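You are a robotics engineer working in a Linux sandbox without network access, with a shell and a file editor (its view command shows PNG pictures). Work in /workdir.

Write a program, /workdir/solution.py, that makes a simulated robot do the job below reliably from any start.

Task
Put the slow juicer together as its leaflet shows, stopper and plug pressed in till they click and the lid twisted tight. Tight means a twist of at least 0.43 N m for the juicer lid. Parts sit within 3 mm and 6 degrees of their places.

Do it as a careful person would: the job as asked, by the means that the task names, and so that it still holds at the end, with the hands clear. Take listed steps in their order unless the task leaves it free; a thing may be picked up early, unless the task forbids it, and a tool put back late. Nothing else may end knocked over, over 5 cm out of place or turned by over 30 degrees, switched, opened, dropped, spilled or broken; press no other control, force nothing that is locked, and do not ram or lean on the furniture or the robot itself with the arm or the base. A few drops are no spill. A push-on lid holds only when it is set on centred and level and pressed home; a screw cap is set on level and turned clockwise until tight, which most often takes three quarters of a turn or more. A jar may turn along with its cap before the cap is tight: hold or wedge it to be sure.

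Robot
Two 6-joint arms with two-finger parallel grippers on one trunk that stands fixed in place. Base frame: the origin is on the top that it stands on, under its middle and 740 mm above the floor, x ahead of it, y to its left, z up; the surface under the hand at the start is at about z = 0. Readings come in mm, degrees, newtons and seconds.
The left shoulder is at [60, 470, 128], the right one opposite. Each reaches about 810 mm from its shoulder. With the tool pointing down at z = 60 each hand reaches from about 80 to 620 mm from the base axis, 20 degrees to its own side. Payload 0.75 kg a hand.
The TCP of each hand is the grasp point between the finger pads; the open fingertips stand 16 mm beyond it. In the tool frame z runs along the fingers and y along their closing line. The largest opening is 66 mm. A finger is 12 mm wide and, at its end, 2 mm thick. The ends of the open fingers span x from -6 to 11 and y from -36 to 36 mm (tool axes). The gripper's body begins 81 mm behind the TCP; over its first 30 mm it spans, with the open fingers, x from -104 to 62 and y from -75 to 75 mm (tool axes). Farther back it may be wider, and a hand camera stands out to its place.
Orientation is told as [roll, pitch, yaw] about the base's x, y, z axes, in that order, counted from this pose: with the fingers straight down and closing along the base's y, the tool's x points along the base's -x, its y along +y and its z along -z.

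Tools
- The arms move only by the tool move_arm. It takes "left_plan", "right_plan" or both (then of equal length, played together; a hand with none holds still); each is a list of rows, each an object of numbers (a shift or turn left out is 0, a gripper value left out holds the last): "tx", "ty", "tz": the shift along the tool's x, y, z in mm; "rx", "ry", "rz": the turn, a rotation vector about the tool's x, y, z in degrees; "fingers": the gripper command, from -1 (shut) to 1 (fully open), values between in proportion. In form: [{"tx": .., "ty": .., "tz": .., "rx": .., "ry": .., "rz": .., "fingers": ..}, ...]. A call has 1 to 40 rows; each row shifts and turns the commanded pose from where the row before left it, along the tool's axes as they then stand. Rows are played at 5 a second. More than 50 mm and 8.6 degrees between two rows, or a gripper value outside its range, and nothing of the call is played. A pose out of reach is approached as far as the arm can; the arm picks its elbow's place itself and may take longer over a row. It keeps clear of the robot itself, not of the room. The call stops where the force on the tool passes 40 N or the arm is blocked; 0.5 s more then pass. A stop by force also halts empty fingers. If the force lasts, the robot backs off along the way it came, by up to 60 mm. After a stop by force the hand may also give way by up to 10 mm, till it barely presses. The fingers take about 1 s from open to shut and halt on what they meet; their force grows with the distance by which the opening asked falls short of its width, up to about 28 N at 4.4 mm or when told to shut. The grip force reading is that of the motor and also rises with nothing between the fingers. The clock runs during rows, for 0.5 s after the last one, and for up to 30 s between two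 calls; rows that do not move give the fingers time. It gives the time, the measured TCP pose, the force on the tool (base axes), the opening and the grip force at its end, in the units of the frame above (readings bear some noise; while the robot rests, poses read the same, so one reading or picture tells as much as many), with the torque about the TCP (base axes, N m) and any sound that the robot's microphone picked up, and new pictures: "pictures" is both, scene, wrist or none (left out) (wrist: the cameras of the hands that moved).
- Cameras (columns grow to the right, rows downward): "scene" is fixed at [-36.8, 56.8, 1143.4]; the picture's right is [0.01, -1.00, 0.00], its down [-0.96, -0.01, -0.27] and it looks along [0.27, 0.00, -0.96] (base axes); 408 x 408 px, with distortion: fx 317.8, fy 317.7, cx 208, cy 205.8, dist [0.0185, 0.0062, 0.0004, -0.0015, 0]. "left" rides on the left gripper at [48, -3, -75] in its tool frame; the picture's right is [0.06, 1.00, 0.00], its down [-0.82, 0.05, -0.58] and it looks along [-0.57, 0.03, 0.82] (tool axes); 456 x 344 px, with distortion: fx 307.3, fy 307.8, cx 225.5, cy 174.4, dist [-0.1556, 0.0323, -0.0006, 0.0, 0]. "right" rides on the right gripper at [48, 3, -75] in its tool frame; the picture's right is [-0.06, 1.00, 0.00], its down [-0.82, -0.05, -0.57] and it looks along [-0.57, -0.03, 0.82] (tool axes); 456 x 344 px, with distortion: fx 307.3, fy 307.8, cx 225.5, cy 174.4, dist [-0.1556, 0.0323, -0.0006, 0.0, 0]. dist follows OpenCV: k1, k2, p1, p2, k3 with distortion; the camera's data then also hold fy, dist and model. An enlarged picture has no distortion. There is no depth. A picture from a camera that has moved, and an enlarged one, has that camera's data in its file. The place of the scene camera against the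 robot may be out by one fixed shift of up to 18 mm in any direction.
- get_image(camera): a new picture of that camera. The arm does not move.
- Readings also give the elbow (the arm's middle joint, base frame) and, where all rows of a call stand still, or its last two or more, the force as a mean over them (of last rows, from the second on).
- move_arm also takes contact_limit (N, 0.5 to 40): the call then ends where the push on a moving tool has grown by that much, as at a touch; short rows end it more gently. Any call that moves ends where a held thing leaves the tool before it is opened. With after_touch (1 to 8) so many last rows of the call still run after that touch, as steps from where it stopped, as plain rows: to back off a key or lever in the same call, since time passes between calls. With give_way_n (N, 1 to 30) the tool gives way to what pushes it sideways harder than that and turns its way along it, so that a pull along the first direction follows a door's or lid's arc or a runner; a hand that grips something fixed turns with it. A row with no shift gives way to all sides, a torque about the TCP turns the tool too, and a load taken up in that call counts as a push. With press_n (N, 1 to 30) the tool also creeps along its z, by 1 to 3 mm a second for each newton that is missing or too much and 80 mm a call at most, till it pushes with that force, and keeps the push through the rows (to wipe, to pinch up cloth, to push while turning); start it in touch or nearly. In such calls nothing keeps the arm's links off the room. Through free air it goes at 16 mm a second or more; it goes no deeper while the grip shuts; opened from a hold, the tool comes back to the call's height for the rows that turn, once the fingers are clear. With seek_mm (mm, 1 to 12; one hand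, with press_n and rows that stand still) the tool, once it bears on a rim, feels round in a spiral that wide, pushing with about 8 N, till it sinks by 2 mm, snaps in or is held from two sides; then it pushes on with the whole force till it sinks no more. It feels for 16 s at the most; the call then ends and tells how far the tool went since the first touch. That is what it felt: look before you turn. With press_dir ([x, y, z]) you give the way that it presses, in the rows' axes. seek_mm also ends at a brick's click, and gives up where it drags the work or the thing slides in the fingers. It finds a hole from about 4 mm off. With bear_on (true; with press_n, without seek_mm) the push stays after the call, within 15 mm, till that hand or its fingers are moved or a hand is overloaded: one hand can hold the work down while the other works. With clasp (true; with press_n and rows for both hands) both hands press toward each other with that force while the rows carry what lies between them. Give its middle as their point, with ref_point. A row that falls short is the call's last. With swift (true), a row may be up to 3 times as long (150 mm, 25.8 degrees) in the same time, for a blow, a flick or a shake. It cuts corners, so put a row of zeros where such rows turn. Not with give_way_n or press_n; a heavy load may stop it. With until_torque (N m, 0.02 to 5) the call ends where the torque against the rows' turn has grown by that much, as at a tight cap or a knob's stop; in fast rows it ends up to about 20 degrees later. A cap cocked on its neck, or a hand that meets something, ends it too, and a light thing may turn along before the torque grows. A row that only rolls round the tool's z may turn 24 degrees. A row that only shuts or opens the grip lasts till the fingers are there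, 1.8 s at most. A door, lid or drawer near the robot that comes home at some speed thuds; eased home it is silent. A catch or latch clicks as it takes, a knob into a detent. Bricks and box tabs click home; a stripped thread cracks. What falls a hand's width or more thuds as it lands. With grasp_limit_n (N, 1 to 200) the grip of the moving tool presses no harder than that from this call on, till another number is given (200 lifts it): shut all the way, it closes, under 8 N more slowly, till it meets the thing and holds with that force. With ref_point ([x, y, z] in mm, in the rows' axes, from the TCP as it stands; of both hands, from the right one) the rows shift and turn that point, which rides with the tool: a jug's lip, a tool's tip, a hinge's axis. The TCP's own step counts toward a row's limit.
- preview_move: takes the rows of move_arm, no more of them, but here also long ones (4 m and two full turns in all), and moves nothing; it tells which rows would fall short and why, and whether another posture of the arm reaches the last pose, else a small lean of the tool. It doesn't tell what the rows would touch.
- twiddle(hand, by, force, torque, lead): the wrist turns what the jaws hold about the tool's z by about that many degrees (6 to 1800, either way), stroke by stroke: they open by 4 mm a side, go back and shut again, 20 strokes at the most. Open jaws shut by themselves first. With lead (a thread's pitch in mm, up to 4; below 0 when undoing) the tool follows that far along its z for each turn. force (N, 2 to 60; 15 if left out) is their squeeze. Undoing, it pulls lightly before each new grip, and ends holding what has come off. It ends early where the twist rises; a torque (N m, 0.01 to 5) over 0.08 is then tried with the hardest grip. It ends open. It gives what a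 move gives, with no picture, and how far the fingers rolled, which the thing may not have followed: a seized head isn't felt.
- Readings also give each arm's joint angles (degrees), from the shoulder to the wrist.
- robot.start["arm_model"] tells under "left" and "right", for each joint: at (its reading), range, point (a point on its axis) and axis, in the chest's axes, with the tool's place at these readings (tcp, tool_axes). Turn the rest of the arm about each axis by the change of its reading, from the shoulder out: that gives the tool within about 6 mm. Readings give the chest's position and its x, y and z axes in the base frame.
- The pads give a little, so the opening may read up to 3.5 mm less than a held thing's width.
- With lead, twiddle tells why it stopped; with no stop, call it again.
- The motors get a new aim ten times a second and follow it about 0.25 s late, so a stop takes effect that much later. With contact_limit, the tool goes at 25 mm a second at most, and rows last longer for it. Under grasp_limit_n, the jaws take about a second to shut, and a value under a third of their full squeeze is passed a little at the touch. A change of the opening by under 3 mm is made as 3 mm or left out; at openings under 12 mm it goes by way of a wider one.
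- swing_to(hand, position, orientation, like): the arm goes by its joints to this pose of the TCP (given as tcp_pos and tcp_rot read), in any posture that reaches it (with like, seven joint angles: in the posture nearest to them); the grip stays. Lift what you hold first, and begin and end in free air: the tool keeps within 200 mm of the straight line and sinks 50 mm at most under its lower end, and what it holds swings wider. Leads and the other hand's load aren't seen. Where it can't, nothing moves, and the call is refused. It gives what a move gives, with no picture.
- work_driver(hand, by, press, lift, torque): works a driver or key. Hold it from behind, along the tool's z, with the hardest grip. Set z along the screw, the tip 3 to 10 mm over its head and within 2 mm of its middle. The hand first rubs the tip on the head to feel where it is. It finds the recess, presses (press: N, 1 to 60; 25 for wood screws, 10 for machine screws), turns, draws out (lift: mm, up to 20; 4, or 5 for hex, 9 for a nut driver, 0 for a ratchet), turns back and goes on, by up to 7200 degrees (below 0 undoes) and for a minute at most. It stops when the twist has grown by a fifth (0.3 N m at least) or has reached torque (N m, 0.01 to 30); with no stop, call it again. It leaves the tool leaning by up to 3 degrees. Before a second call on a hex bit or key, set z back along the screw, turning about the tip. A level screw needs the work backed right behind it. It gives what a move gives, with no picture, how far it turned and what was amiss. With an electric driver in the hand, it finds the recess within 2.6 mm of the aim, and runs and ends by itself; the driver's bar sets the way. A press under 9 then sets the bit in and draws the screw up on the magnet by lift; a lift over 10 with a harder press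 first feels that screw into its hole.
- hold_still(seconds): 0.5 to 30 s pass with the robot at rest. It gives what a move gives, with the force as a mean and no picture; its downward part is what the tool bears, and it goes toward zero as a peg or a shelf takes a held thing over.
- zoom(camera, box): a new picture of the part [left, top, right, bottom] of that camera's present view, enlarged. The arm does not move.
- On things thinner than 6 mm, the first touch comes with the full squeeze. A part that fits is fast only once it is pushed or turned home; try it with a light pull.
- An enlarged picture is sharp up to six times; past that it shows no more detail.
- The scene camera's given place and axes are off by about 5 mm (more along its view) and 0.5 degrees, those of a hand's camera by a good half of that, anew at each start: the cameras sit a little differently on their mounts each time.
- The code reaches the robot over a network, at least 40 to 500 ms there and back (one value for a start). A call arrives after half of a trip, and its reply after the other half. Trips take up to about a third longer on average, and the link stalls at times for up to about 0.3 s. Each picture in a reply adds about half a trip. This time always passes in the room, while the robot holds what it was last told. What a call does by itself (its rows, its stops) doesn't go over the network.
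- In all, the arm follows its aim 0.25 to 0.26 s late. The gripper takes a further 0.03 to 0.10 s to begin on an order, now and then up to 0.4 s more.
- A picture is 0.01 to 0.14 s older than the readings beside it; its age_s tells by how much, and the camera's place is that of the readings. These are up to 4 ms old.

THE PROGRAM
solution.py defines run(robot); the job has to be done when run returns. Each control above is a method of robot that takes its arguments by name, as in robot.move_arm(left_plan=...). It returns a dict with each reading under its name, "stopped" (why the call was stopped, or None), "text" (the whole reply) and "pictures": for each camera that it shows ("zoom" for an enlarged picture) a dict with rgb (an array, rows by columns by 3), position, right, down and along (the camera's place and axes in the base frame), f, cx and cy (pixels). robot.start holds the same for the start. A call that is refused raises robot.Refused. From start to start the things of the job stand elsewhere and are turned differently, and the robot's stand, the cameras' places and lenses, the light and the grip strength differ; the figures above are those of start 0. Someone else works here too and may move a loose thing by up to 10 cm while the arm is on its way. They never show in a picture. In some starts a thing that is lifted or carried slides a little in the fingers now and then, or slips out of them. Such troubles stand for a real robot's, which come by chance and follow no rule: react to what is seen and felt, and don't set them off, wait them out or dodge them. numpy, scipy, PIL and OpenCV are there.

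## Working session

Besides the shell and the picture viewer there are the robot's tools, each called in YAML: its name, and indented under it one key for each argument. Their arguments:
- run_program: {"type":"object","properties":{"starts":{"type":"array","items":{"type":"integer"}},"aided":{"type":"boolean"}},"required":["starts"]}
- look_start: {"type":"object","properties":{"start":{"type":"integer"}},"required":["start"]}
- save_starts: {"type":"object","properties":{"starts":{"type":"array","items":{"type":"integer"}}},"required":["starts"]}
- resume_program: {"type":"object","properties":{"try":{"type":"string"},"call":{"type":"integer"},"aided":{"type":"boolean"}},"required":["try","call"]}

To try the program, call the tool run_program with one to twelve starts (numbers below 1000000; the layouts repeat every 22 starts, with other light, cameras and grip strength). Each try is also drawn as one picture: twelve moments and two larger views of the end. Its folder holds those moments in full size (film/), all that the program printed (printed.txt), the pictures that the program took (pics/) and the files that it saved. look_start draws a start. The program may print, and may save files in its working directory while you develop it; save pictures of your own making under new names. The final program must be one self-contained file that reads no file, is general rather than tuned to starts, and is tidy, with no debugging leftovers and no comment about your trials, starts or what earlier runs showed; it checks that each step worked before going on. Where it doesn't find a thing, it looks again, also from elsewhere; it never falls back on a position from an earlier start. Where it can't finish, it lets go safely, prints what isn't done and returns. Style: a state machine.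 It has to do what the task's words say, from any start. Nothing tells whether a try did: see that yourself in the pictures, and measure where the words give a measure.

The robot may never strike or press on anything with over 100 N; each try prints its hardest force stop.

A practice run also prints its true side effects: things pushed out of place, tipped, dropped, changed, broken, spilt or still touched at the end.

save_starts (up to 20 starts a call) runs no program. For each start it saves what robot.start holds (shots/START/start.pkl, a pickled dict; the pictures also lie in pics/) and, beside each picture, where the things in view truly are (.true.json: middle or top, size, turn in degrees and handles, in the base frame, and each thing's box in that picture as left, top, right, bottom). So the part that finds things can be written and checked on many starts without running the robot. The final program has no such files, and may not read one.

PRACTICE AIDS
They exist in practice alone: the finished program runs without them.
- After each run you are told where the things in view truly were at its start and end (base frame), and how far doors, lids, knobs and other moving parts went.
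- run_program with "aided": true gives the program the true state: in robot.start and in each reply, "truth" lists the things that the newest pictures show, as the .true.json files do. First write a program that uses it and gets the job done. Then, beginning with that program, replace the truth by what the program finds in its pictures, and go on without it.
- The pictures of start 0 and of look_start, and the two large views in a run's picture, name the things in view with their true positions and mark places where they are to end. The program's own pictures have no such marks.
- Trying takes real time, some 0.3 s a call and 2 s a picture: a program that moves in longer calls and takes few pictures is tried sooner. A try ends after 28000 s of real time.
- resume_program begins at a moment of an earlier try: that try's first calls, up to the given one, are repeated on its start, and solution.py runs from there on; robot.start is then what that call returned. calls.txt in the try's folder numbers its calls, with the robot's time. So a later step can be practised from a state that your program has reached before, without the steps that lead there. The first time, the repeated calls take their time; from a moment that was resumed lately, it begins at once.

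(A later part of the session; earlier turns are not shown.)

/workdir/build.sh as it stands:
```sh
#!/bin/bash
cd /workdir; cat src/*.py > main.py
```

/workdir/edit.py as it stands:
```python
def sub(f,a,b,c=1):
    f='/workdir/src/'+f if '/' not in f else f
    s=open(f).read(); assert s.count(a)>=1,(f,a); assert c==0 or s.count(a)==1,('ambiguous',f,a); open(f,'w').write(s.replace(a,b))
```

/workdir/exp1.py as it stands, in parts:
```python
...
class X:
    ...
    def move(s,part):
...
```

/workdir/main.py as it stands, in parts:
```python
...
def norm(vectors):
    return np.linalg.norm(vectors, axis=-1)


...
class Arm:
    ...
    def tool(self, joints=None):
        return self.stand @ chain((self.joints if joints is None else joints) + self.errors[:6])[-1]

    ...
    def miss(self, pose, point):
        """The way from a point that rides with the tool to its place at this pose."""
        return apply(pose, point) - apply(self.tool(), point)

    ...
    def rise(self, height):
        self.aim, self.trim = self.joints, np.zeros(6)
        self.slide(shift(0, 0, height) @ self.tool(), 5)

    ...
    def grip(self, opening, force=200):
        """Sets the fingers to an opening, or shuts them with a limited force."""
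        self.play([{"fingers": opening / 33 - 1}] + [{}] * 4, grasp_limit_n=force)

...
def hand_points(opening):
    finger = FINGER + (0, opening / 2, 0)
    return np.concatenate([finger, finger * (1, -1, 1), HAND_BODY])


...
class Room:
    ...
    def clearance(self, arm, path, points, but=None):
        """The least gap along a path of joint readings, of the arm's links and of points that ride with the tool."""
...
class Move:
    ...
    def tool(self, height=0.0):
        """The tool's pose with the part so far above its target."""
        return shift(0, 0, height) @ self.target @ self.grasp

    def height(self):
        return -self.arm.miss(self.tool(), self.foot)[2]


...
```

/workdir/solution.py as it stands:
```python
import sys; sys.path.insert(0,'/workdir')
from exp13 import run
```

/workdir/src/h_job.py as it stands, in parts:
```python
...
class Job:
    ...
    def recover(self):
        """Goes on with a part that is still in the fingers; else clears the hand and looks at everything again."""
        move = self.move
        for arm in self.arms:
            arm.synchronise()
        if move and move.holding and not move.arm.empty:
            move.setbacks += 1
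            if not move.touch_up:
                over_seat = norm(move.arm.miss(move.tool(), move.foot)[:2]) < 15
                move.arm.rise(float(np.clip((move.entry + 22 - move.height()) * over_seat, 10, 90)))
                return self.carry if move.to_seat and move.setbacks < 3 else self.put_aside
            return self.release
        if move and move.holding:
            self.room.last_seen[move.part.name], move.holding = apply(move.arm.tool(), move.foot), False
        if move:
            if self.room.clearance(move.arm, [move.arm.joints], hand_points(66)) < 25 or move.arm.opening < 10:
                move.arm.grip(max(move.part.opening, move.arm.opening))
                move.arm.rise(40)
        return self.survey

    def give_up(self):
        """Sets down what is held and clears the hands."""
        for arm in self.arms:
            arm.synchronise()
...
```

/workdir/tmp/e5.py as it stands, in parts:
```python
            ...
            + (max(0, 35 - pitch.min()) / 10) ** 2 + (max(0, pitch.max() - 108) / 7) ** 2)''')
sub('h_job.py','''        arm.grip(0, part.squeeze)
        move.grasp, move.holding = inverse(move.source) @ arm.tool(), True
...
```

```bash
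cd /workdir; cat src/c_vision.py; cat exp13.py; cat tmp/b13.py; cat brief.py; cat tmp/sol_dev.py; ls runs | tail -20
```

```text
# ---------------------------------------------------------------- pictures

def camera_pose(shot):
    pose = shift(*shot["position"])
    left, _, right = np.linalg.svd(np.array([shot["right"], shot["down"], shot["along"]], float).T)
    pose[:3, :3] = left @ right
    return pose


class Picture:
    """A camera picture with the camera's pose, its edges by direction and its colours."""

    BINS = 12

    def __init__(self, shot, pose=None, blockers=()):
        self.rgb = shot["rgb"]
        self.pose = camera_pose(shot) if pose is None else pose
        self.focal = np.array([shot["f"], shot.get("fy") or shot["f"]], float)
        self.centre = np.array([shot["cx"], shot["cy"]], float)
        self.lens = shot.get("dist")
        self.size = np.array(self.rgb.shape[1::-1])
        self.blockers = list(blockers)
        self.hidden = np.zeros(self.rgb.shape[:2], np.uint8)
        self.plain = cv2.GaussianBlur(self.rgb.astype(np.float32) / 255, (0, 0), 0.9)
        self.linear = cv2.GaussianBlur((self.rgb.astype(np.float32) / 255) ** 2, (0, 0), 0.8)
        self.edge_distance = self.find_edges()

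    def find_edges(self):
        """For each direction, how far every pixel is from an edge that runs this way."""
        soft = cv2.GaussianBlur(np.sqrt(self.plain + 0.03), (0, 0), 0.7)
        dx, dy = cv2.Sobel(soft, -1, 1, 0), cv2.Sobel(soft, -1, 0, 1)
        xx, xy, yy = (dx * dx).sum(2), (dx * dy).sum(2), (dy * dy).sum(2)
        angle = 0.5 * np.arctan2(2 * xy, xx - yy)
        size = 1000 * np.sqrt((xx + yy + np.hypot(xx - yy, 2 * xy)) / 2)
        floor = float(np.clip(1.8 * np.median(size), 35, 70))
        edges = cv2.Canny((size * np.cos(angle)).astype(np.int16), (size * np.sin(angle)).astype(np.int16),
                          floor, 1.7 * floor, L2gradient=True) > 0
        maps = []
        for k in range(self.BINS):
            along = np.abs((angle / np.pi * self.BINS - k + self.BINS / 2) % self.BINS - self.BINS / 2) < 1.1
            maps.append(cv2.distanceTransform((~(edges & along)).astype(np.uint8), cv2.DIST_L2, 3))
        return np.minimum(np.array(maps), 60).astype(np.float16)

    def project(self, points):
        local = (np.asarray(points, float) - self.pose[:3, 3]) @ self.pose[:3, :3]
        flat = np.clip(local[..., :2] / np.maximum(local[..., 2:], 1e-3), -1.6, 1.6)
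        if self.lens is not None:
            k1, k2, p1, p2, k3 = self.lens
            x, y, rr = flat[..., 0], flat[..., 1], (flat ** 2).sum(-1)
            gain = 1 + rr * (k1 + rr * (k2 + rr * k3))
            flat = np.stack([x * gain + 2 * p1 * x * y + p2 * (rr + 2 * x * x),
                             y * gain + 2 * p2 * x * y + p1 * (rr + 2 * y * y)], -1)
        return flat * self.focal + self.centre

    def normals(self, points, tangents):
        along = unit(self.project(points + 0.1 * tangents) - self.project(points))
        return np.c_[along[:, 1], -along[:, 0]]

    def scale(self, point):
        """Pixels per mm at this point."""
        return self.focal[0] / max(norm(point - self.pose[:3, 3]), 1.0)

    def hide(self, corners):
        """Leaves out what lies behind the body with these corners."""
        cv2.fillConvexPoly(self.hidden, cv2.convexHull(self.project(corners).astype(np.int32)), 1)

    def holds(self, points, margin=4):
        pixels = self.project(points)
        return ((pixels > margin) & (pixels < self.size - 1 - margin)).all(-1) & (self.hidden[self.index(pixels)] == 0)

    def sees(self, points, blockers):
        """Which points lie in the picture with nothing known between them and the camera."""
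        seen = self.holds(points)
        rays = self.pose[:3, 3] - points
        length, rays = norm(rays), unit(rays)
        for shape, pose in [*blockers, *self.blockers]:
            middle = apply(pose, (0, 0, shape.height / 2)) - points
            nearest = (middle * rays).sum(1)
            near = seen & (norm(middle - nearest[:, None] * rays) < shape.bound) & (nearest > -shape.bound)
            if near.any():
                steps = np.maximum(nearest[near] - shape.bound, 0.8)[:, None] + np.arange(0, 2 * shape.bound, 1.5)
                back = np.linalg.inv(pose)
                path = apply(back, points[near])[:, None] + steps[..., None] * (rays[near] @ back[:3, :3].T)[:, None]
                seen[near] = ~(shape.blocks(path) & (steps < length[near, None] - 15)).any(1)
        return seen

    def index(self, pixels):
        column, row = np.moveaxis(np.clip(pixels + 0.5, 0, self.size - 1).astype(np.int32), -1, 0)
        return row, column

    def nearness(self, pixels, normals, tolerance):
        """From 1 on an edge of the right direction down to 0 far from any."""
        bins = np.round(np.arctan2(normals[:, 1], normals[:, 0]) / np.pi * self.BINS).astype(int) % self.BINS
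        distance = self.edge_distance[(bins, *self.index(pixels))].astype(np.float32)
        return 1 / (1 + (distance / tolerance) ** 2)

    def edge_offsets(self, pixels, normals, reach):
        """The way along each normal to the best edge within reach, and whether there is one."""
        steps = np.arange(-reach - 1, reach + 1.01, 0.5)
        spots = (pixels[:, None] + steps[:, None] * normals[:, None]).astype(np.float32)
        profile = cv2.remap(self.linear, spots, None, cv2.INTER_LINEAR, borderMode=cv2.BORDER_REPLICATE)
        slope, steps = norm(profile[:, 2:] - profile[:, :-2]), steps[1:-1]
        contrast = slope / (profile[:, 1:-1].mean(2) + 0.01) ** 0.75
        peaks = np.zeros_like(slope)
        peaks[:, 1:-1] = contrast[:, 1:-1] * ((slope[:, 1:-1] >= slope[:, 2:]) & (slope[:, 1:-1] > slope[:, :-2]))
        best = np.clip(np.argmax(np.sqrt(peaks) * np.exp(-(steps / reach) ** 2), 1), 1, len(steps) - 2)
        each = np.arange(len(pixels))
        before, top, after = (slope[each, best + k] for k in (-1, 0, 1))
        fine = np.clip(0.25 * (before - after) / (before - 2 * top + after - 1e-9), -0.25, 0.25)
        return steps[best] + fine, peaks[each, best] > 0.035


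@dataclass
class Fit:
    pose: np.ndarray
    support: float = 0.0
    seen: float = 0.0
    merit: float = -1.0
    information: np.ndarray = None


def moved(pose, frame, step):
    return frame @ screw(step) @ inverse(frame) @ pose


def pixel_rates(picture, points, frame):
    """Pixels of the points, and how they change with each shift and turn in this frame."""
    pixels = picture.project(points)
    moves = [np.broadcast_to(frame[:3, k], points.shape) for k in range(3)]
    moves += [np.radians(np.cross(frame[:3, k], points - frame[:3, 3])) for k in range(3)]
    return pixels, np.array([(picture.project(points + 0.01 * move) - pixels) / 0.01 for move in moves])


def outline(picture, shape, pose, blockers):
    """The shape's edge points and tangents that show in the picture, in the shape's frame."""
    points, tangents = shape.edges(apply(np.linalg.inv(pose), picture.pose[:3, 3]))
    seen = picture.sees(apply(pose, points), [(shape, pose), *blockers])
    return points[seen], tangents[seen]


def refine(pictures, shape, guess, frame, spread, step, blockers):
    """Least squares on the nearest edges, starting from a step away from the guess."""
    loose = 1 / np.maximum(spread, 1e-3) ** 2
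    step = step.copy()
    for reach in (3.5, 2.5, 2, 1.5, 1.5):
        pose = moved(guess, frame, step)
        if reach > 2:
            outlines = [outline(picture, shape, pose, blockers) for picture in pictures]
        information, pull, hits = np.zeros((6, 6)), np.zeros(6), []
        for picture, (points, tangents) in zip(pictures, outlines):
            if len(points) < 8:
                continue
            points = apply(pose, points)
            normals = picture.normals(points, tangents @ pose[:3, :3].T)
            pixels, rates = pixel_rates(picture, points, frame @ shift(*step[:3]))
            offsets, found = picture.edge_offsets(pixels, normals, reach)
            rates = (rates * normals).sum(2)
            noise = math.hypot(0.3, 0.12 * picture.scale(points.mean(0)))
            weight = found / (1 + (offsets / max(noise, reach / 3.5)) ** 2) / noise ** 2 / 4
            information += (rates * weight) @ rates.T
            pull += (rates * weight) @ offsets
            hits.append(picture.nearness(pixels, normals, 1.0 + noise))
        if not hits:
            return Fit(guess)
        step += np.linalg.solve(information + np.diag(loose), pull - loose * step)
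    hits = np.concatenate(hits)
    merit = hits.mean() * len(hits) / (len(hits) + 15) - 0.004 * (loose * step ** 2).sum()
    return Fit(moved(guess, frame, step), float(np.mean(hits > 0.5)), len(hits) / len(shape.points), merit, information)


def fit(pictures, shape, guess, spread, frame=None, blockers=(), tries=3):
    """The pose near the guess that best explains the pictures' edges.

    spread is the guess's uncertainty: three shifts and three turns in frame (the guess's own if left out).
    """
    frame = guess if frame is None else frame
    spread = np.array(spread, float)
    random = np.random.default_rng(0)
    views = []
    for picture in pictures:
        points, tangents = outline(picture, shape, guess, blockers)
        if len(points) >= 8:
            every = 1 + len(points) // 130
            points = apply(guess, points[::every])
            views.append((picture, picture.normals(points, tangents[::every] @ guess[:3, :3].T),
                          *pixel_rates(picture, points, frame)))
    if not views:
        return Fit(guess)
    across = np.concatenate([(rates * normals).sum(2) for _, normals, _, rates in views], 1)
    metric = across @ across.T / across.shape[1]

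    def scores(steps, tolerance):
        near = [picture.nearness(pixels + np.tensordot(steps, rates, 1), normals, tolerance)
                for picture, normals, pixels, rates in views]
        return np.concatenate(near, 1).mean(1) - 0.004 * ((steps / np.maximum(spread, 1e-3)) ** 2).sum(1)

    def apart(steps, step):
        return np.sqrt((((steps - step) @ metric) * (steps - step)).sum(-1))

    width = math.sqrt(np.diag(metric) @ spread ** 2)
    steps = random.normal(size=(6000, 6)) * spread * 1.2
    steps[0] = 0
    tolerance = max(1.5, width / 7)
    while True:
        ranked, leaders = steps[np.argsort(-scores(steps, tolerance))[:600]], []
        while len(ranked) and len(leaders) < (12 if tolerance > 1.5 else tries):
            leaders.append(ranked[0])
            ranked = ranked[apart(ranked, ranked[0]) > 1.2 * tolerance]
        if tolerance <= 1.5:
            break
        scatter = np.linalg.inv(metric / (0.8 * tolerance) ** 2 + np.diag(2 / np.maximum(spread, 1e-4) ** 2))
        jitter = random.normal(size=(200, 6)) @ np.linalg.cholesky(scatter).T
        steps = (np.array(leaders)[:, None] + jitter).reshape(-1, 6)
        tolerance = max(1.5, tolerance * 0.6)
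    return max((refine(pictures, shape, guess, frame, spread, step, blockers) for step in leaders),
               key=lambda found: found.merit)


# full job with one made-up slip per listed part (practice only)
from dev import *
def run(robot,names=None,seed=0,**opt):
    import dev; dev.T0=time.time()
    spy=Spy(robot); job=spy.job=Dev(spy); job.C=np.eye(4); job.until=None; job.__dict__.update(opt); install(job,spy)
    rng=np.random.default_rng(int(abs(spy.start['pictures']['scene']['position'][1]))+seed); todo=set(names or [p.name for p in PARTS])
    for arm in job.arms:
        def play(rows,arm=arm,f=arm.play,**o):
            m=job.move
            if m and m.holding and m.arm is arm and m.part.name in todo and sys._getframe(2).f_code.co_name=='travel' and len(rows)>6:
                todo.discard(m.part.name); k=int(rng.integers(1,min(36,max(3,int(len(rows)*.7))))); rows=[dict(r) for r in rows[:k+3]]
                rows[k]['fingers']=min(66,arm.opening+14)/33-1; f(rows); arm.grip(0); t=spy.truth.get(m.part.name)
                say('#### SLIP',m.part.name,'row',k,'hand',r1(arm.tool()[:3,3])); arm.lose_track(); raise Trouble('made-up slip')
            return f(rows,**o)
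        arm.play=play
    def give_up():
        p=job.next_part; say('#### GAVE UP',p.name); job.troubles=0; job.room.seated.add(p.name); job.room.poses.setdefault(p.name,shift(3000))
        if job.move.holding: job.move.arm.synchronise(); job.move.arm.grip(66); job.move.holding=False
        return job.survey if p.name not in('drum','juice cup','lid') else None
    job.give_up=give_up
    try: job.run()
    finally:
        spy.get_image(camera='scene'); say('END t %.0f real %.0f calls %d'%(spy.t,time.time()-dev.T0,spy.n))
        for n in FULL: say('  ',n,tr(spy,n))
import sys,re
for d in sys.argv[1:]:
    print('##',d); out=''; end=False
    for l in open(d+'/log.txt'):
        l=l.strip().replace('.0 ',' ').replace('.0]',']')
        if end: out+=' |'+re.sub(r' tilt 0| yaw \S+','',l); continue
        if l.startswith('END'): end=True; out+='\n'+l; continue
        m=re.match(r'#### SLIP (.*) row \d+ hand \[.* (\d+)[.\d]*\]',l)
        if m: out+='\n%s h%s:'%(m[1],m[2]); continue
        if l.startswith('####'): out+=' '+l[5:]; continue
        m=re.match(r'inspect (.*?) (\d) ([\d.]+) (?:\(\'\[(.*?)\] z\S+ (\d+)\)|False) T\[(.*?)\] z(\S+) tilt (\d+)',l)
        if m:
            e=round(sum((float(a)-float(b))**2 for a,b in zip((m[4] or '0 0').split(),m[6].split()))**.5)
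            out+=' i%s(%s %s z%s t%s/%s%s)'%(m[2],m[3],m[6],m[7],m[8],m[5],' e%d'%e if e>3 else ''); continue
        m=re.match(r'== (.*?) (right|left) lean (\d+) cost ([\d.]+) RELAY',l)
        if m: out+=' R%s%s'%(m[2][0],m[3]); continue
        if l.startswith('TROUBLE') and 'made-up' not in l: out+=' !'+re.sub(r'; the commanded.*|TROUBLE |the |stopped in row.*hand\)|\(the readings.*','',l)[:60]; continue
        if l.startswith('> search'): out+=' S'
        if l.startswith('PRINT'): out+=' '+l[6:70]
    print(out)
import sys,re
for d in sys.argv[1:]:
    print('#####',d)
    L=open(d+'/log.txt').read().split('\n'); out=[]; cur=''
    for l in L:
        m=re.match(r'\s+hold sup ([\d.]+) seen [\d.]+ k ([\d.]+) n (\d+) \[(.*?)\] open ([\d.]+) tilt ([\d.]+) at \[(.*?)\] z([-\d.]+) (?:T\[(.*?)\] z([-\d.]+) tilt (\d+))?',l)
        if m:
            v=[float(x) for x in m[4].split()]; e=[a-b for a,b in zip(map(float,m[7].split()+[m[8]]),map(float,m[9].split()+[m[10]]))] if m[9] else [0]
            if float(m[1])>.6 and max(map(abs,v[:3]))<3 and max(map(abs,v[3:]))<5 and max(map(abs,e))<3.2: cur+=' h'; continue
            cur+=' H(%s %s e%s t%s)'%(m[1],m[4],[round(x) for x in e],m[11]); continue
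        m=re.match(r'\s+look (.*?) (FAILED)? sup ([\d.]+) seen [\d.]+ col ([\d.]+) \[.*?\] at \[(.*?)\] z([-\d.]+) tilt ([\d.]+) (?:T\[(.*?)\] z([-\d.]+) tilt (\d+))?',l)
        if m:
            e=[a-b for a,b in zip(map(float,m[5].split()+[m[6]]),map(float,m[8].split()+[m[9]]))] if m[8] else [0]
            if not m[2] and float(m[3])>.62 and max(map(abs,e))<2.5 and float(m[7])<3: cur+=' l'; continue
            cur+=' L(%s%s e%s t%s/%s)'%(m[2] or '',m[3],[round(x) for x in e],m[7],m[10]); continue
        m=re.match(r'\s+\[\d+\] come_down +([-\d.]+) foot \[(.*?)\] tilt ([\d.]+)',l)
        if m: cur+=' d' if float(m[1])<1.5 and max(abs(float(x)) for x in m[2].split()[:2])<1.5 else ' D(%s t%s)'%(m[2],m[3]); continue
        m=re.match(r'\s+\[\d+\] come_down \[(.*?)\]',l)
        if m: cur+=' g' if max(abs(float(x)) for x in m[1].split())<2 else ' G(%s)'%m[1]; continue
        m=re.match(r'\s+\[\d+\] press (\d+) tips \[.*? ([-\d.]+)\]',l)
        if m: cur+=' p%s:%s'%(m[1],m[2]); continue
        m=re.match(r'\s+\[\d+\] roll ([-\d]+) ([-\d.]+)',l)
        if m: cur+=' r'+m[2]; continue
        m=re.match(r'\s+\[(\d+)\] MOVED (.*?) \[(.*?)\] \[(.*?)\] (\d+)',l)
        if m:
            e=[float(b)-float(a) for a,b in zip(m[3].split(),m[4].split())]
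            if max(map(abs,e))>3.5 or int(m[5])>3: cur+=' MOVED[%s](%s %s t%s)'%(m[1],m[2],[round(x) for x in e],m[5])
            continue
        if 'spouts' in l: cur+=' s'+l.split()[2]; continue
        if 'bear_down' in l: cur+=' b'; continue
        if ' sink ' in l or 'find True missing []'==l.strip(): continue
        if l.startswith('==') or l.startswith('END'): out.append(cur); cur=re.sub(r' real \d+','',l); continue
        if out and out[-1].startswith('') and cur.startswith('END'): cur+=' |'+re.sub(r'\.0| tilt 0| yaw \S+','',l.strip()); continue
        cur+=' '+re.sub(r' t \d+ real \d+| None','',l.strip())
    print('\n'.join(out+[cur]))
import sys; sys.path.insert(0,'/workdir')
from dev import run
033_start10
033_start11
033_start5
034_start10
034_start11
034_start5
034_start9
035_start22
035_start23
035_start7
035_start9
036_start11
036_start9
037_start24
037_start25
037_start26
038_start1
038_start4
038_start6
038_start8
```

```bash
cd /workdir; tail -50 runs/038_start8/log.txt | cut -c1-220
```

```text
 > put_aside call 1493 t 2856 real 2883
   [1506] come_down  -1.5 foot [-0.5 0.8 -1.5] tilt 0.2 [1.0 2.3 4.0] 37.8 P -5/4.3 -4/1.5 -4/-0.7 -3/22.9 -3/18.9 -2/15.5 -1/13.5 -1/9.0 -4/4.1 -3/2.7 -4/-1.5
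 TROUBLE put_aside the pusher has to be taken anew
 > recover call 1509 t 2880 real 2898
 > survey call 1511 t 2884 real 2900
  find True missing [] 
    pusher 0.45 at [-4.9 176.6] z16.7 tilt 84 T[183.0 12.0] z0 tilt 0 yaw 69
 > inspect call 1521 t 2898 real 2915
  inspect pusher 3 0.50 ('[-6.6 176.2] z15.2', 82) T[183.0 12.0] z0 tilt 0 yaw 69 4s
== pusher left lean 75 cost 0.3 RELAY [369.6 339.7]  call 1529 t 2932 real 2941
  look pusher  sup 0.80 seen 0.60 col 0.42 [0.5 -0.3 -0.0] at [-6.1 175.9] z15.2 tilt 83.2 T[183.0 12.0] z0 tilt 0 yaw 69
  look pusher  sup 0.82 seen 0.59 col 0.40 [-0.7 -1.3 -1.8] at [-6.9 174.7] z13.4 tilt 82.9 T[183.0 12.0] z0 tilt 0 yaw 69
   [1545] come_down [0.6 -0.7 -1.2] P -7/3.7 -7/-0.0 -7/27.0 -7/21.4 -4/17.1 -8/11.4 -5/6.6 -6/1.2 -4/0.9 -6/-1.2
  hold sup 0.82 seen 0.43 k 1.00 n 1 [0.1 1.1 -0.6 0.1 0.4 -0.3] open 32.4 tilt 84.2 at [-4.8 176.9] z44.6 T[183.0 12.0] z0 tilt 0 yaw 69
  hold sup 0.80 seen 0.42 k 1.00 n 1 [-0.0 -0.0 0.1 -0.0 -0.0 -0.0] open 32.4 tilt 83.6 at [373.7 301.2] z35.3 T[183.0 12.0] z0 tilt 0 yaw 69
   [1562] come_down  -0.1 foot [0.2 0.2 -0.1] tilt 83.7 [1.3 -1.0 2.0] 32.4 P -8/4.1 -8/0.9 -6/-0.5
== pusher left lean 40 cost 1.0 RELAY [350.0 180.0]  call 1565 t 3003 real 2996
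  look pusher  sup 0.83 seen 0.76 col 0.40 [8.7 0.5 -1.0] at [386.1 300.2] z15.7 tilt 83.4 T[183.0 12.0] z0 tilt 0 yaw 69
  look pusher  sup 0.81 seen 0.70 col 0.38 [0.2 -0.1 0.0] at [386.0 300.1] z15.7 tilt 83.4 T[183.0 12.0] z0 tilt 0 yaw 69
   [1578] come_down [-0.4 -0.3 0.4] P 0/6.0 -3/0.2 -6/19.4 -4/15.7 -2/10.0 -3/5.2 -4/0.4
  hold sup 0.63 seen 0.46 k 1.00 n 1 [0.3 0.5 -0.3 -0.0 -0.6 0.9] open 24.0 tilt 84.0 at [385.4 300.3] z43.2 T[183.0 12.0] z0 tilt 0 yaw 69
  hold sup 0.78 seen 0.47 k 1.00 n 1 [-0.5 -0.0 0.7 0.2 -0.0 0.2] open 24.0 tilt 0.3 at [354.7 182.7] z21.4 T[183.0 12.0] z0 tilt 0 yaw 69
   [1590] come_down  0.4 foot [0.1 -0.8 0.4] tilt 0.4 [-0.2 0.6 3.5] 24.0 P -3/1.2 -2/-0.6 -4/0.4
== pusher left lean 40 cost 6.0   call 1593 t 3050 real 3037
  look pusher  sup 0.78 seen 0.70 col 0.47 [0.6 -1.4 -0.1] at [354.2 178.5] z-0.1 tilt 0.0 T[183.0 12.0] z0 tilt 0 yaw 69
  look pusher  sup 0.76 seen 0.58 col 0.46 [0.1 0.4 -0.1] at [354.3 178.9] z-0.3 tilt 0.0 T[183.0 12.0] z0 tilt 0 yaw 69
   [1606] come_down [0.4 -0.3 0.1] P -19/4.6 -10/3.3 -4/1.1 -2/-2.3 -1/13.2 -1/7.7 -5/1.2 -4/0.1
  hold sup 0.75 seen 0.55 k 1.00 n 1 [0.1 0.2 0.2 0.1 -0.0 -0.2] open 23.8 tilt 0.9 at [353.3 180.0] z26.7 T[183.0 12.0] z0 tilt 0 yaw 69
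  hold sup 0.77 seen 0.55 k 1.00 n 1 [-0.0 -0.0 0.1 0.0 0.0 -0.1] open 23.8 tilt 0.5 at [321.7 -71.1] z276.4 T[183.0 12.0] z0 tilt 0 yaw 69
   [1637] come_down  -1.0 foot [0.1 -0.1 -1.0] tilt 0.7 [9.9 -23.0 7.8] 23.8 P -21/0.8 -21/-0.2 -23/65.9 -22/63.2 -22/59.4 -20/56.0 -23/54.3 -21/49.6 -21/45.3 -22/43.1 -23/39.2 -22/35.4 -23/32.0 -24/27.5 -23/24.2 -22/21.
  look pusher  sup 0.73 seen 0.67 col 0.31 [0.6 -0.6 -3.9] at [320.6 -70.8] z190.4 tilt 0.2 T[183.0 12.0] z0 tilt 0 yaw 69
== pulp cup right lean 0 cost 0.3  TOUCHUP call 1641 t 3121 real 3121
  look pulp cup  sup 0.87 seen 0.44 col 0.58 [0.2 -0.1 -0.3] at [320.0 -202.2] z11.7 tilt 0.1 T[320.0 -203.0] z12 tilt 0 yaw 55
== sieve left lean 0 cost 0.2  TOUCHUP call 1644 t 3137 real 3131
  look sieve  sup 0.96 seen 0.39 col 0.67 [0.0 0.1 -0.7] at [320.1 62.5] z67.3 tilt 0.7 T[320.0 63.0] z68 tilt 0 yaw 179
END t 3161 real 3147 calls 1649
   base T[320.0 -70.0] z0 tilt 0 yaw -90
   pulp cup T[320.0 -203.0] z12 tilt 0 yaw 55
   juice cup T[319.0 62.0] z12 tilt 0 yaw 94
   sieve T[320.0 63.0] z68 tilt 0 yaw 179
   drum T[320.0 -71.0] z105 tilt 0 yaw -91
   stopper T[322.0 7.0] z119 tilt 0 yaw -26
   plug T[170.0 -359.0] z0 tilt 180 yaw 161
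   seal T[321.0 -70.0] z110 tilt 0 yaw -28
   cage T[320.0 -71.0] z110 tilt 0 yaw -134
   strainer T[321.0 -71.0] z110 tilt 0 yaw 87
   auger T[320.0 -70.0] z120 tilt 0 yaw 83
   lid T[320.0 -71.0] z145 tilt 0 yaw 68
   hopper T[490.0 -181.0] z-4 tilt 162 yaw -177
   pusher T[183.0 12.0] z0 tilt 0 yaw 69
```

```bash
cd /workdir; cat edit.py; cat > tmp/e40.py <<'EOF'
import sys; sys.path.insert(0,'/workdir')
from edit import sub
sub('h_job.py','''        if move and move.holding and not move.arm.empty:
            move.setbacks += 1
            if not move.touch_up:
                over_seat = norm(move.arm.miss(move.tool(), move.foot)[:2]) < 15
                move.arm.rise(float(np.clip((move.entry + 22 - move.height()) * over_seat, 10, 90)))
                return self.carry if move.to_seat and move.setbacks < 3 else self.put_aside
            return self.release
''','''        if move and move.holding:
            move.arm.grip(0, move.part.squeeze)
        if move and move.holding and not move.arm.empty:
            move.setbacks += 1
            if move.touch_up:
                return self.release
            over_seat = norm(move.arm.miss(move.tool(), move.foot)[:2]) < 15
            with contextlib.suppress(Trouble):
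                move.arm.rise(float(np.clip((move.entry + 22 - move.height()) * over_seat, 10, 90)))
            return self.carry if move.to_seat and move.setbacks < 3 else self.put_aside
''')
sub('h_job.py','''        if move:
            if self.room.clearance(move.arm, [move.arm.joints], hand_points(66)) < 25 or move.arm.opening < 10:
                move.arm.grip(max(move.part.opening, move.arm.opening))
                move.arm.rise(40)
        return self.survey
''','''        if move:
            move.arm.grip(max(move.part.opening, move.arm.opening))
            if self.room.clearance(move.arm, [move.arm.joints], hand_points(66)) < 25:
                with contextlib.suppress(Trouble):
                    move.arm.rise(40)
        return self.survey
''')
EOF
python tmp/e40.py; ./build.sh; python lint.py; cp tmp/sol_dev.py solution.py; grep -h "left the tool" -B3 -A6 runs/03[0-7]*/log.txt | cut -c1-200 | head -80
```

```text
def sub(f,a,b,c=1):
    f='/workdir/src/'+f if '/' not in f else f
    s=open(f).read(); assert s.count(a)>=1,(f,a); assert c==0 or s.count(a)==1,('ambiguous',f,a); open(f,'w').write(s.replace(a,b))
unused local arc in __init__
unused local x in __init__
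unused local random in route
unused globals set()
unused attrs set()
long []
   [348] come_down [-0.4 0.2 -0.0] P -5/3.2 -7/-0.9 -8/6.2 -7/1.9 -5/-0.0
    [349] MOVED cage [381.0 -342.0 28.0] [379.0 -342.0 28.0] 0
  hold sup 0.91 seen 0.12 k 1.00 n 1 [0.2 -0.1 -0.5 -0.0 -0.3 -1.5] open 3.6 tilt 0.5 at [377.4 -341.6] z26.4 T[377.0 -342.0] z26 tilt 1 yaw -74
    [352] None stopped in row 6 (right hand): the held thing left the tool; the commanded pose is now the measured one
 TROUBLE carry the right arm stopped in row 6 (right hand): the held thing left the tool; the commanded pose is now the measured one
 > recover call 352 t 648 real 480
 > survey call 355 t 653 real 482
  find True missing [] 
    cage 0.64 at [396.6 -402.8] z-0.0 tilt 0 T[396.0 -402.0] z0 tilt 0 yaw -80
== cage right lean 0 cost 3.9   call 364 t 663 real 496
  look cage  sup 0.92 seen 0.26 col 0.50 [-0.2 0.8 -0.5] at [396.4 -402.0] z-0.5 tilt 0.2 T[396.0 -402.0] z0 tilt 0 yaw -80
--
   [587] come_down [-0.3 -0.4 -0.4] P 0/2.5 1/-0.8 2/9.1 2/3.8 3/-0.4
    [588] MOVED hopper [467.0 -201.0 18.0] [463.0 -202.0 18.0] 0
  hold sup 0.97 seen 0.12 k 1.00 n 1 [0.6 0.1 4.3 -1.5 0.2 5.9] open 1.6 tilt 1.4 at [459.1 -203.4] z20.7 T[460.0 -204.0] z20 tilt 1 yaw -90
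    [591] None stopped in row 3 (right hand): the held thing left the tool; the commanded pose is now the measured one
 TROUBLE carry the right arm stopped in row 3 (right hand): the held thing left the tool; the commanded pose is now the measured one
 > recover call 591 t 1104 real 859
 > survey call 594 t 1110 real 862
  find True missing [] 
    hopper 0.93 at [460.0 -192.5] z0.0 tilt 0 T[457.0 -194.0] z0 tilt 0 yaw -90
== hopper right lean 0 cost 0.2   call 604 t 1123 real 876
  look hopper  sup 0.90 seen 0.35 col 0.64 [-3.6 -0.6 -0.2] at [456.3 -193.1] z-0.2 tilt 0.2 T[457.0 -194.0] z0 tilt 0 yaw -90
--
   [634] come_down [0.0 0.4 -0.2] P 0/1.9 0/0.3 -0/8.9 -2/3.0 -1/-0.2
    [635] MOVED hopper [466.0 -193.0 18.0] [470.0 -191.0 18.0] 1
  hold sup 0.99 seen 0.18 k 1.00 n 1 [-0.5 0.5 1.0 0.3 0.8 -4.7] open 1.6 tilt 1.8 at [466.7 -193.7] z22.7 T[467.0 -193.0] z23 tilt 1 yaw -90
    [638] None stopped in row 4 (right hand): the held thing left the tool; the commanded pose is now the measured one
 TROUBLE carry the right arm stopped in row 4 (right hand): the held thing left the tool; the commanded pose is now the measured one
 > recover call 638 t 1281 real 1443
 > survey call 641 t 1287 real 1446
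  find True missing [] 
    hopper 0.91 at [454.8 -150.3] z-0.0 tilt 0 T[455.0 -151.0] z0 tilt 0 yaw -91
== hopper right lean 0 cost 0.2   call 651 t 1300 real 1465
  look hopper  sup 0.91 seen 0.39 col 0.83 [0.4 -0.7 -0.3] at [455.2 -151.0] z-0.3 tilt 0.1 T[455.0 -151.0] z0 tilt 0 yaw -91
--
  look seal  sup 0.83 seen 0.51 col 0.42 [2.2 -0.2 -4.2] at [348.1 -46.3] z120.3 tilt 8.4 T[348.0 -46.0] z118 tilt 10 yaw -61
  look seal  sup 0.82 seen 0.42 col 0.56 [0.5 0.6 -0.3] at [348.5 -45.6] z120.0 tilt 10.2 T[348.0 -46.0] z118 tilt 10 yaw -61
   [348] come_down [0.2 -0.7 -1.7] P -2/-1.9 -2/3.6 -2/1.1 -2/-1.7
    [350] None stopped in row 7 (right hand): the held thing left the tool; the commanded pose is now the measured one
 TROUBLE grasp the right arm stopped in row 7 (right hand): the held thing left the tool; the commanded pose is now the measured one
 > recover call 350 t 619 real 673
 > survey call 353 t 625 real 676
  find True missing ['seal']
 > search call 362 t 635 real 692
  look seal  sup 0.83 seen 0.48 col 0.39 [0.6 -1.0 10.5] at [348.2 -46.3] z120.5 tilt 9.3 T[348.0 -46.0] z119 tilt 8 yaw -60
== seal right lean 10 cost 2.2   call 365 t 651 real 702
  look seal  sup 0.87 seen 0.43 col 0.45 [0.0 0.1 -0.5] at [348.0 -46.3] z120.0 tilt 10.0 T[348.0 -46.0] z119 tilt 8 yaw -60
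  look seal  sup 0.72 seen 0.41 col 0.58 [0.1 0.5 -0.1] at [348.1 -45.9] z119.9 tilt 10.0 T[348.0 -46.0] z119 tilt 8 yaw -60
   [376] come_down [0.2 -0.0 0.6] P -22/4.2 -21/2.5 -21/-0.0 -20/6.6 -17/1.1 -16/0.6
    [378] None stopped in row 5 (right hand): the held thing left the tool; the commanded pose is now the measured one
 TROUBLE grasp the right arm stopped in row 5 (right hand): the held thing left the tool; the commanded pose is now the measured one
 > recover call 378 t 672 real 721
 > survey call 381 t 678 real 724
  find True missing ['seal']
 > search call 389 t 687 real 737
  look seal  sup 0.87 seen 0.42 col 0.39 [0.3 -1.3 10.9] at [347.9 -46.3] z120.9 tilt 14.1 T[348.0 -46.0] z119 tilt 9 yaw -60
== seal right lean 20 cost 2.3   call 391 t 701 real 746
  look seal  sup 0.81 seen 0.49 col 0.40 [0.1 0.4 -0.9] at [347.8 -46.3] z120.0 tilt 9.8 T[348.0 -46.0] z119 tilt 9 yaw -60
  look seal  sup 0.72 seen 0.41 col 0.62 [0.1 0.6 0.1] at [347.9 -45.8] z120.1 tilt 9.7 T[348.0 -46.0] z119 tilt 9 yaw -60
   [402] come_down [-1.1 -0.2 -0.2] P -22/4.8 -20/4.4 -17/-1.2 -13/7.5 -9/5.6 -5/-0.2
    [404] None stopped in row 5 (right hand): the held thing left the tool; the commanded pose is now the measured one
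 TROUBLE grasp the right arm stopped in row 5 (right hand): the held thing left the tool; the commanded pose is now the measured one
 > recover call 404 t 722 real 766
 > survey call 407 t 728 real 770
  find True missing ['seal']
 > search call 417 t 741 real 786
  look seal  sup 0.79 seen 0.49 col 0.39 [0.9 -0.2 9.7] at [348.6 -45.7] z119.7 tilt 8.3 T[348.0 -46.0] z119 tilt 9 yaw -61
== seal right lean 10 cost 2.3   call 421 t 758 real 798
  look seal  sup 0.80 seen 0.51 col 0.44 [-0.3 -0.4 -0.1] at [348.1 -46.1] z119.6 tilt 8.6 T[348.0 -46.0] z119 tilt 9 yaw -61
  look seal  sup 0.77 seen 0.39 col 0.59 [-0.1 0.5 0.3] at [348.0 -45.6] z119.9 tilt 9.6 T[348.0 -46.0] z119 tilt 9 yaw -61
   [432] come_down [-0.4 -0.5 -1.6] P -21/5.9 -19/5.0 -19/0.5 -17/8.9 -14/6.5 -11/-1.6
    [434] None stopped in row 6 (right hand): the held thing left the tool; the commanded pose is now the measured one
 TROUBLE grasp the right arm stopped in row 6 (right hand): the held thing left the tool; the commanded pose is now the measured one
 > recover call 434 t 779 real 818
 > survey call 437 t 785 real 822
  find True missing ['seal']
 > search call 446 t 795 real 838
  look seal  sup 0.86 seen 0.40 col 0.41 [0.4 -1.1 10.6] at [348.1 -46.1] z120.6 tilt 13.7 T[348.0 -46.0] z119 tilt 8 yaw -61
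== seal right lean 20 cost 2.4   call 449 t 810 real 848
```

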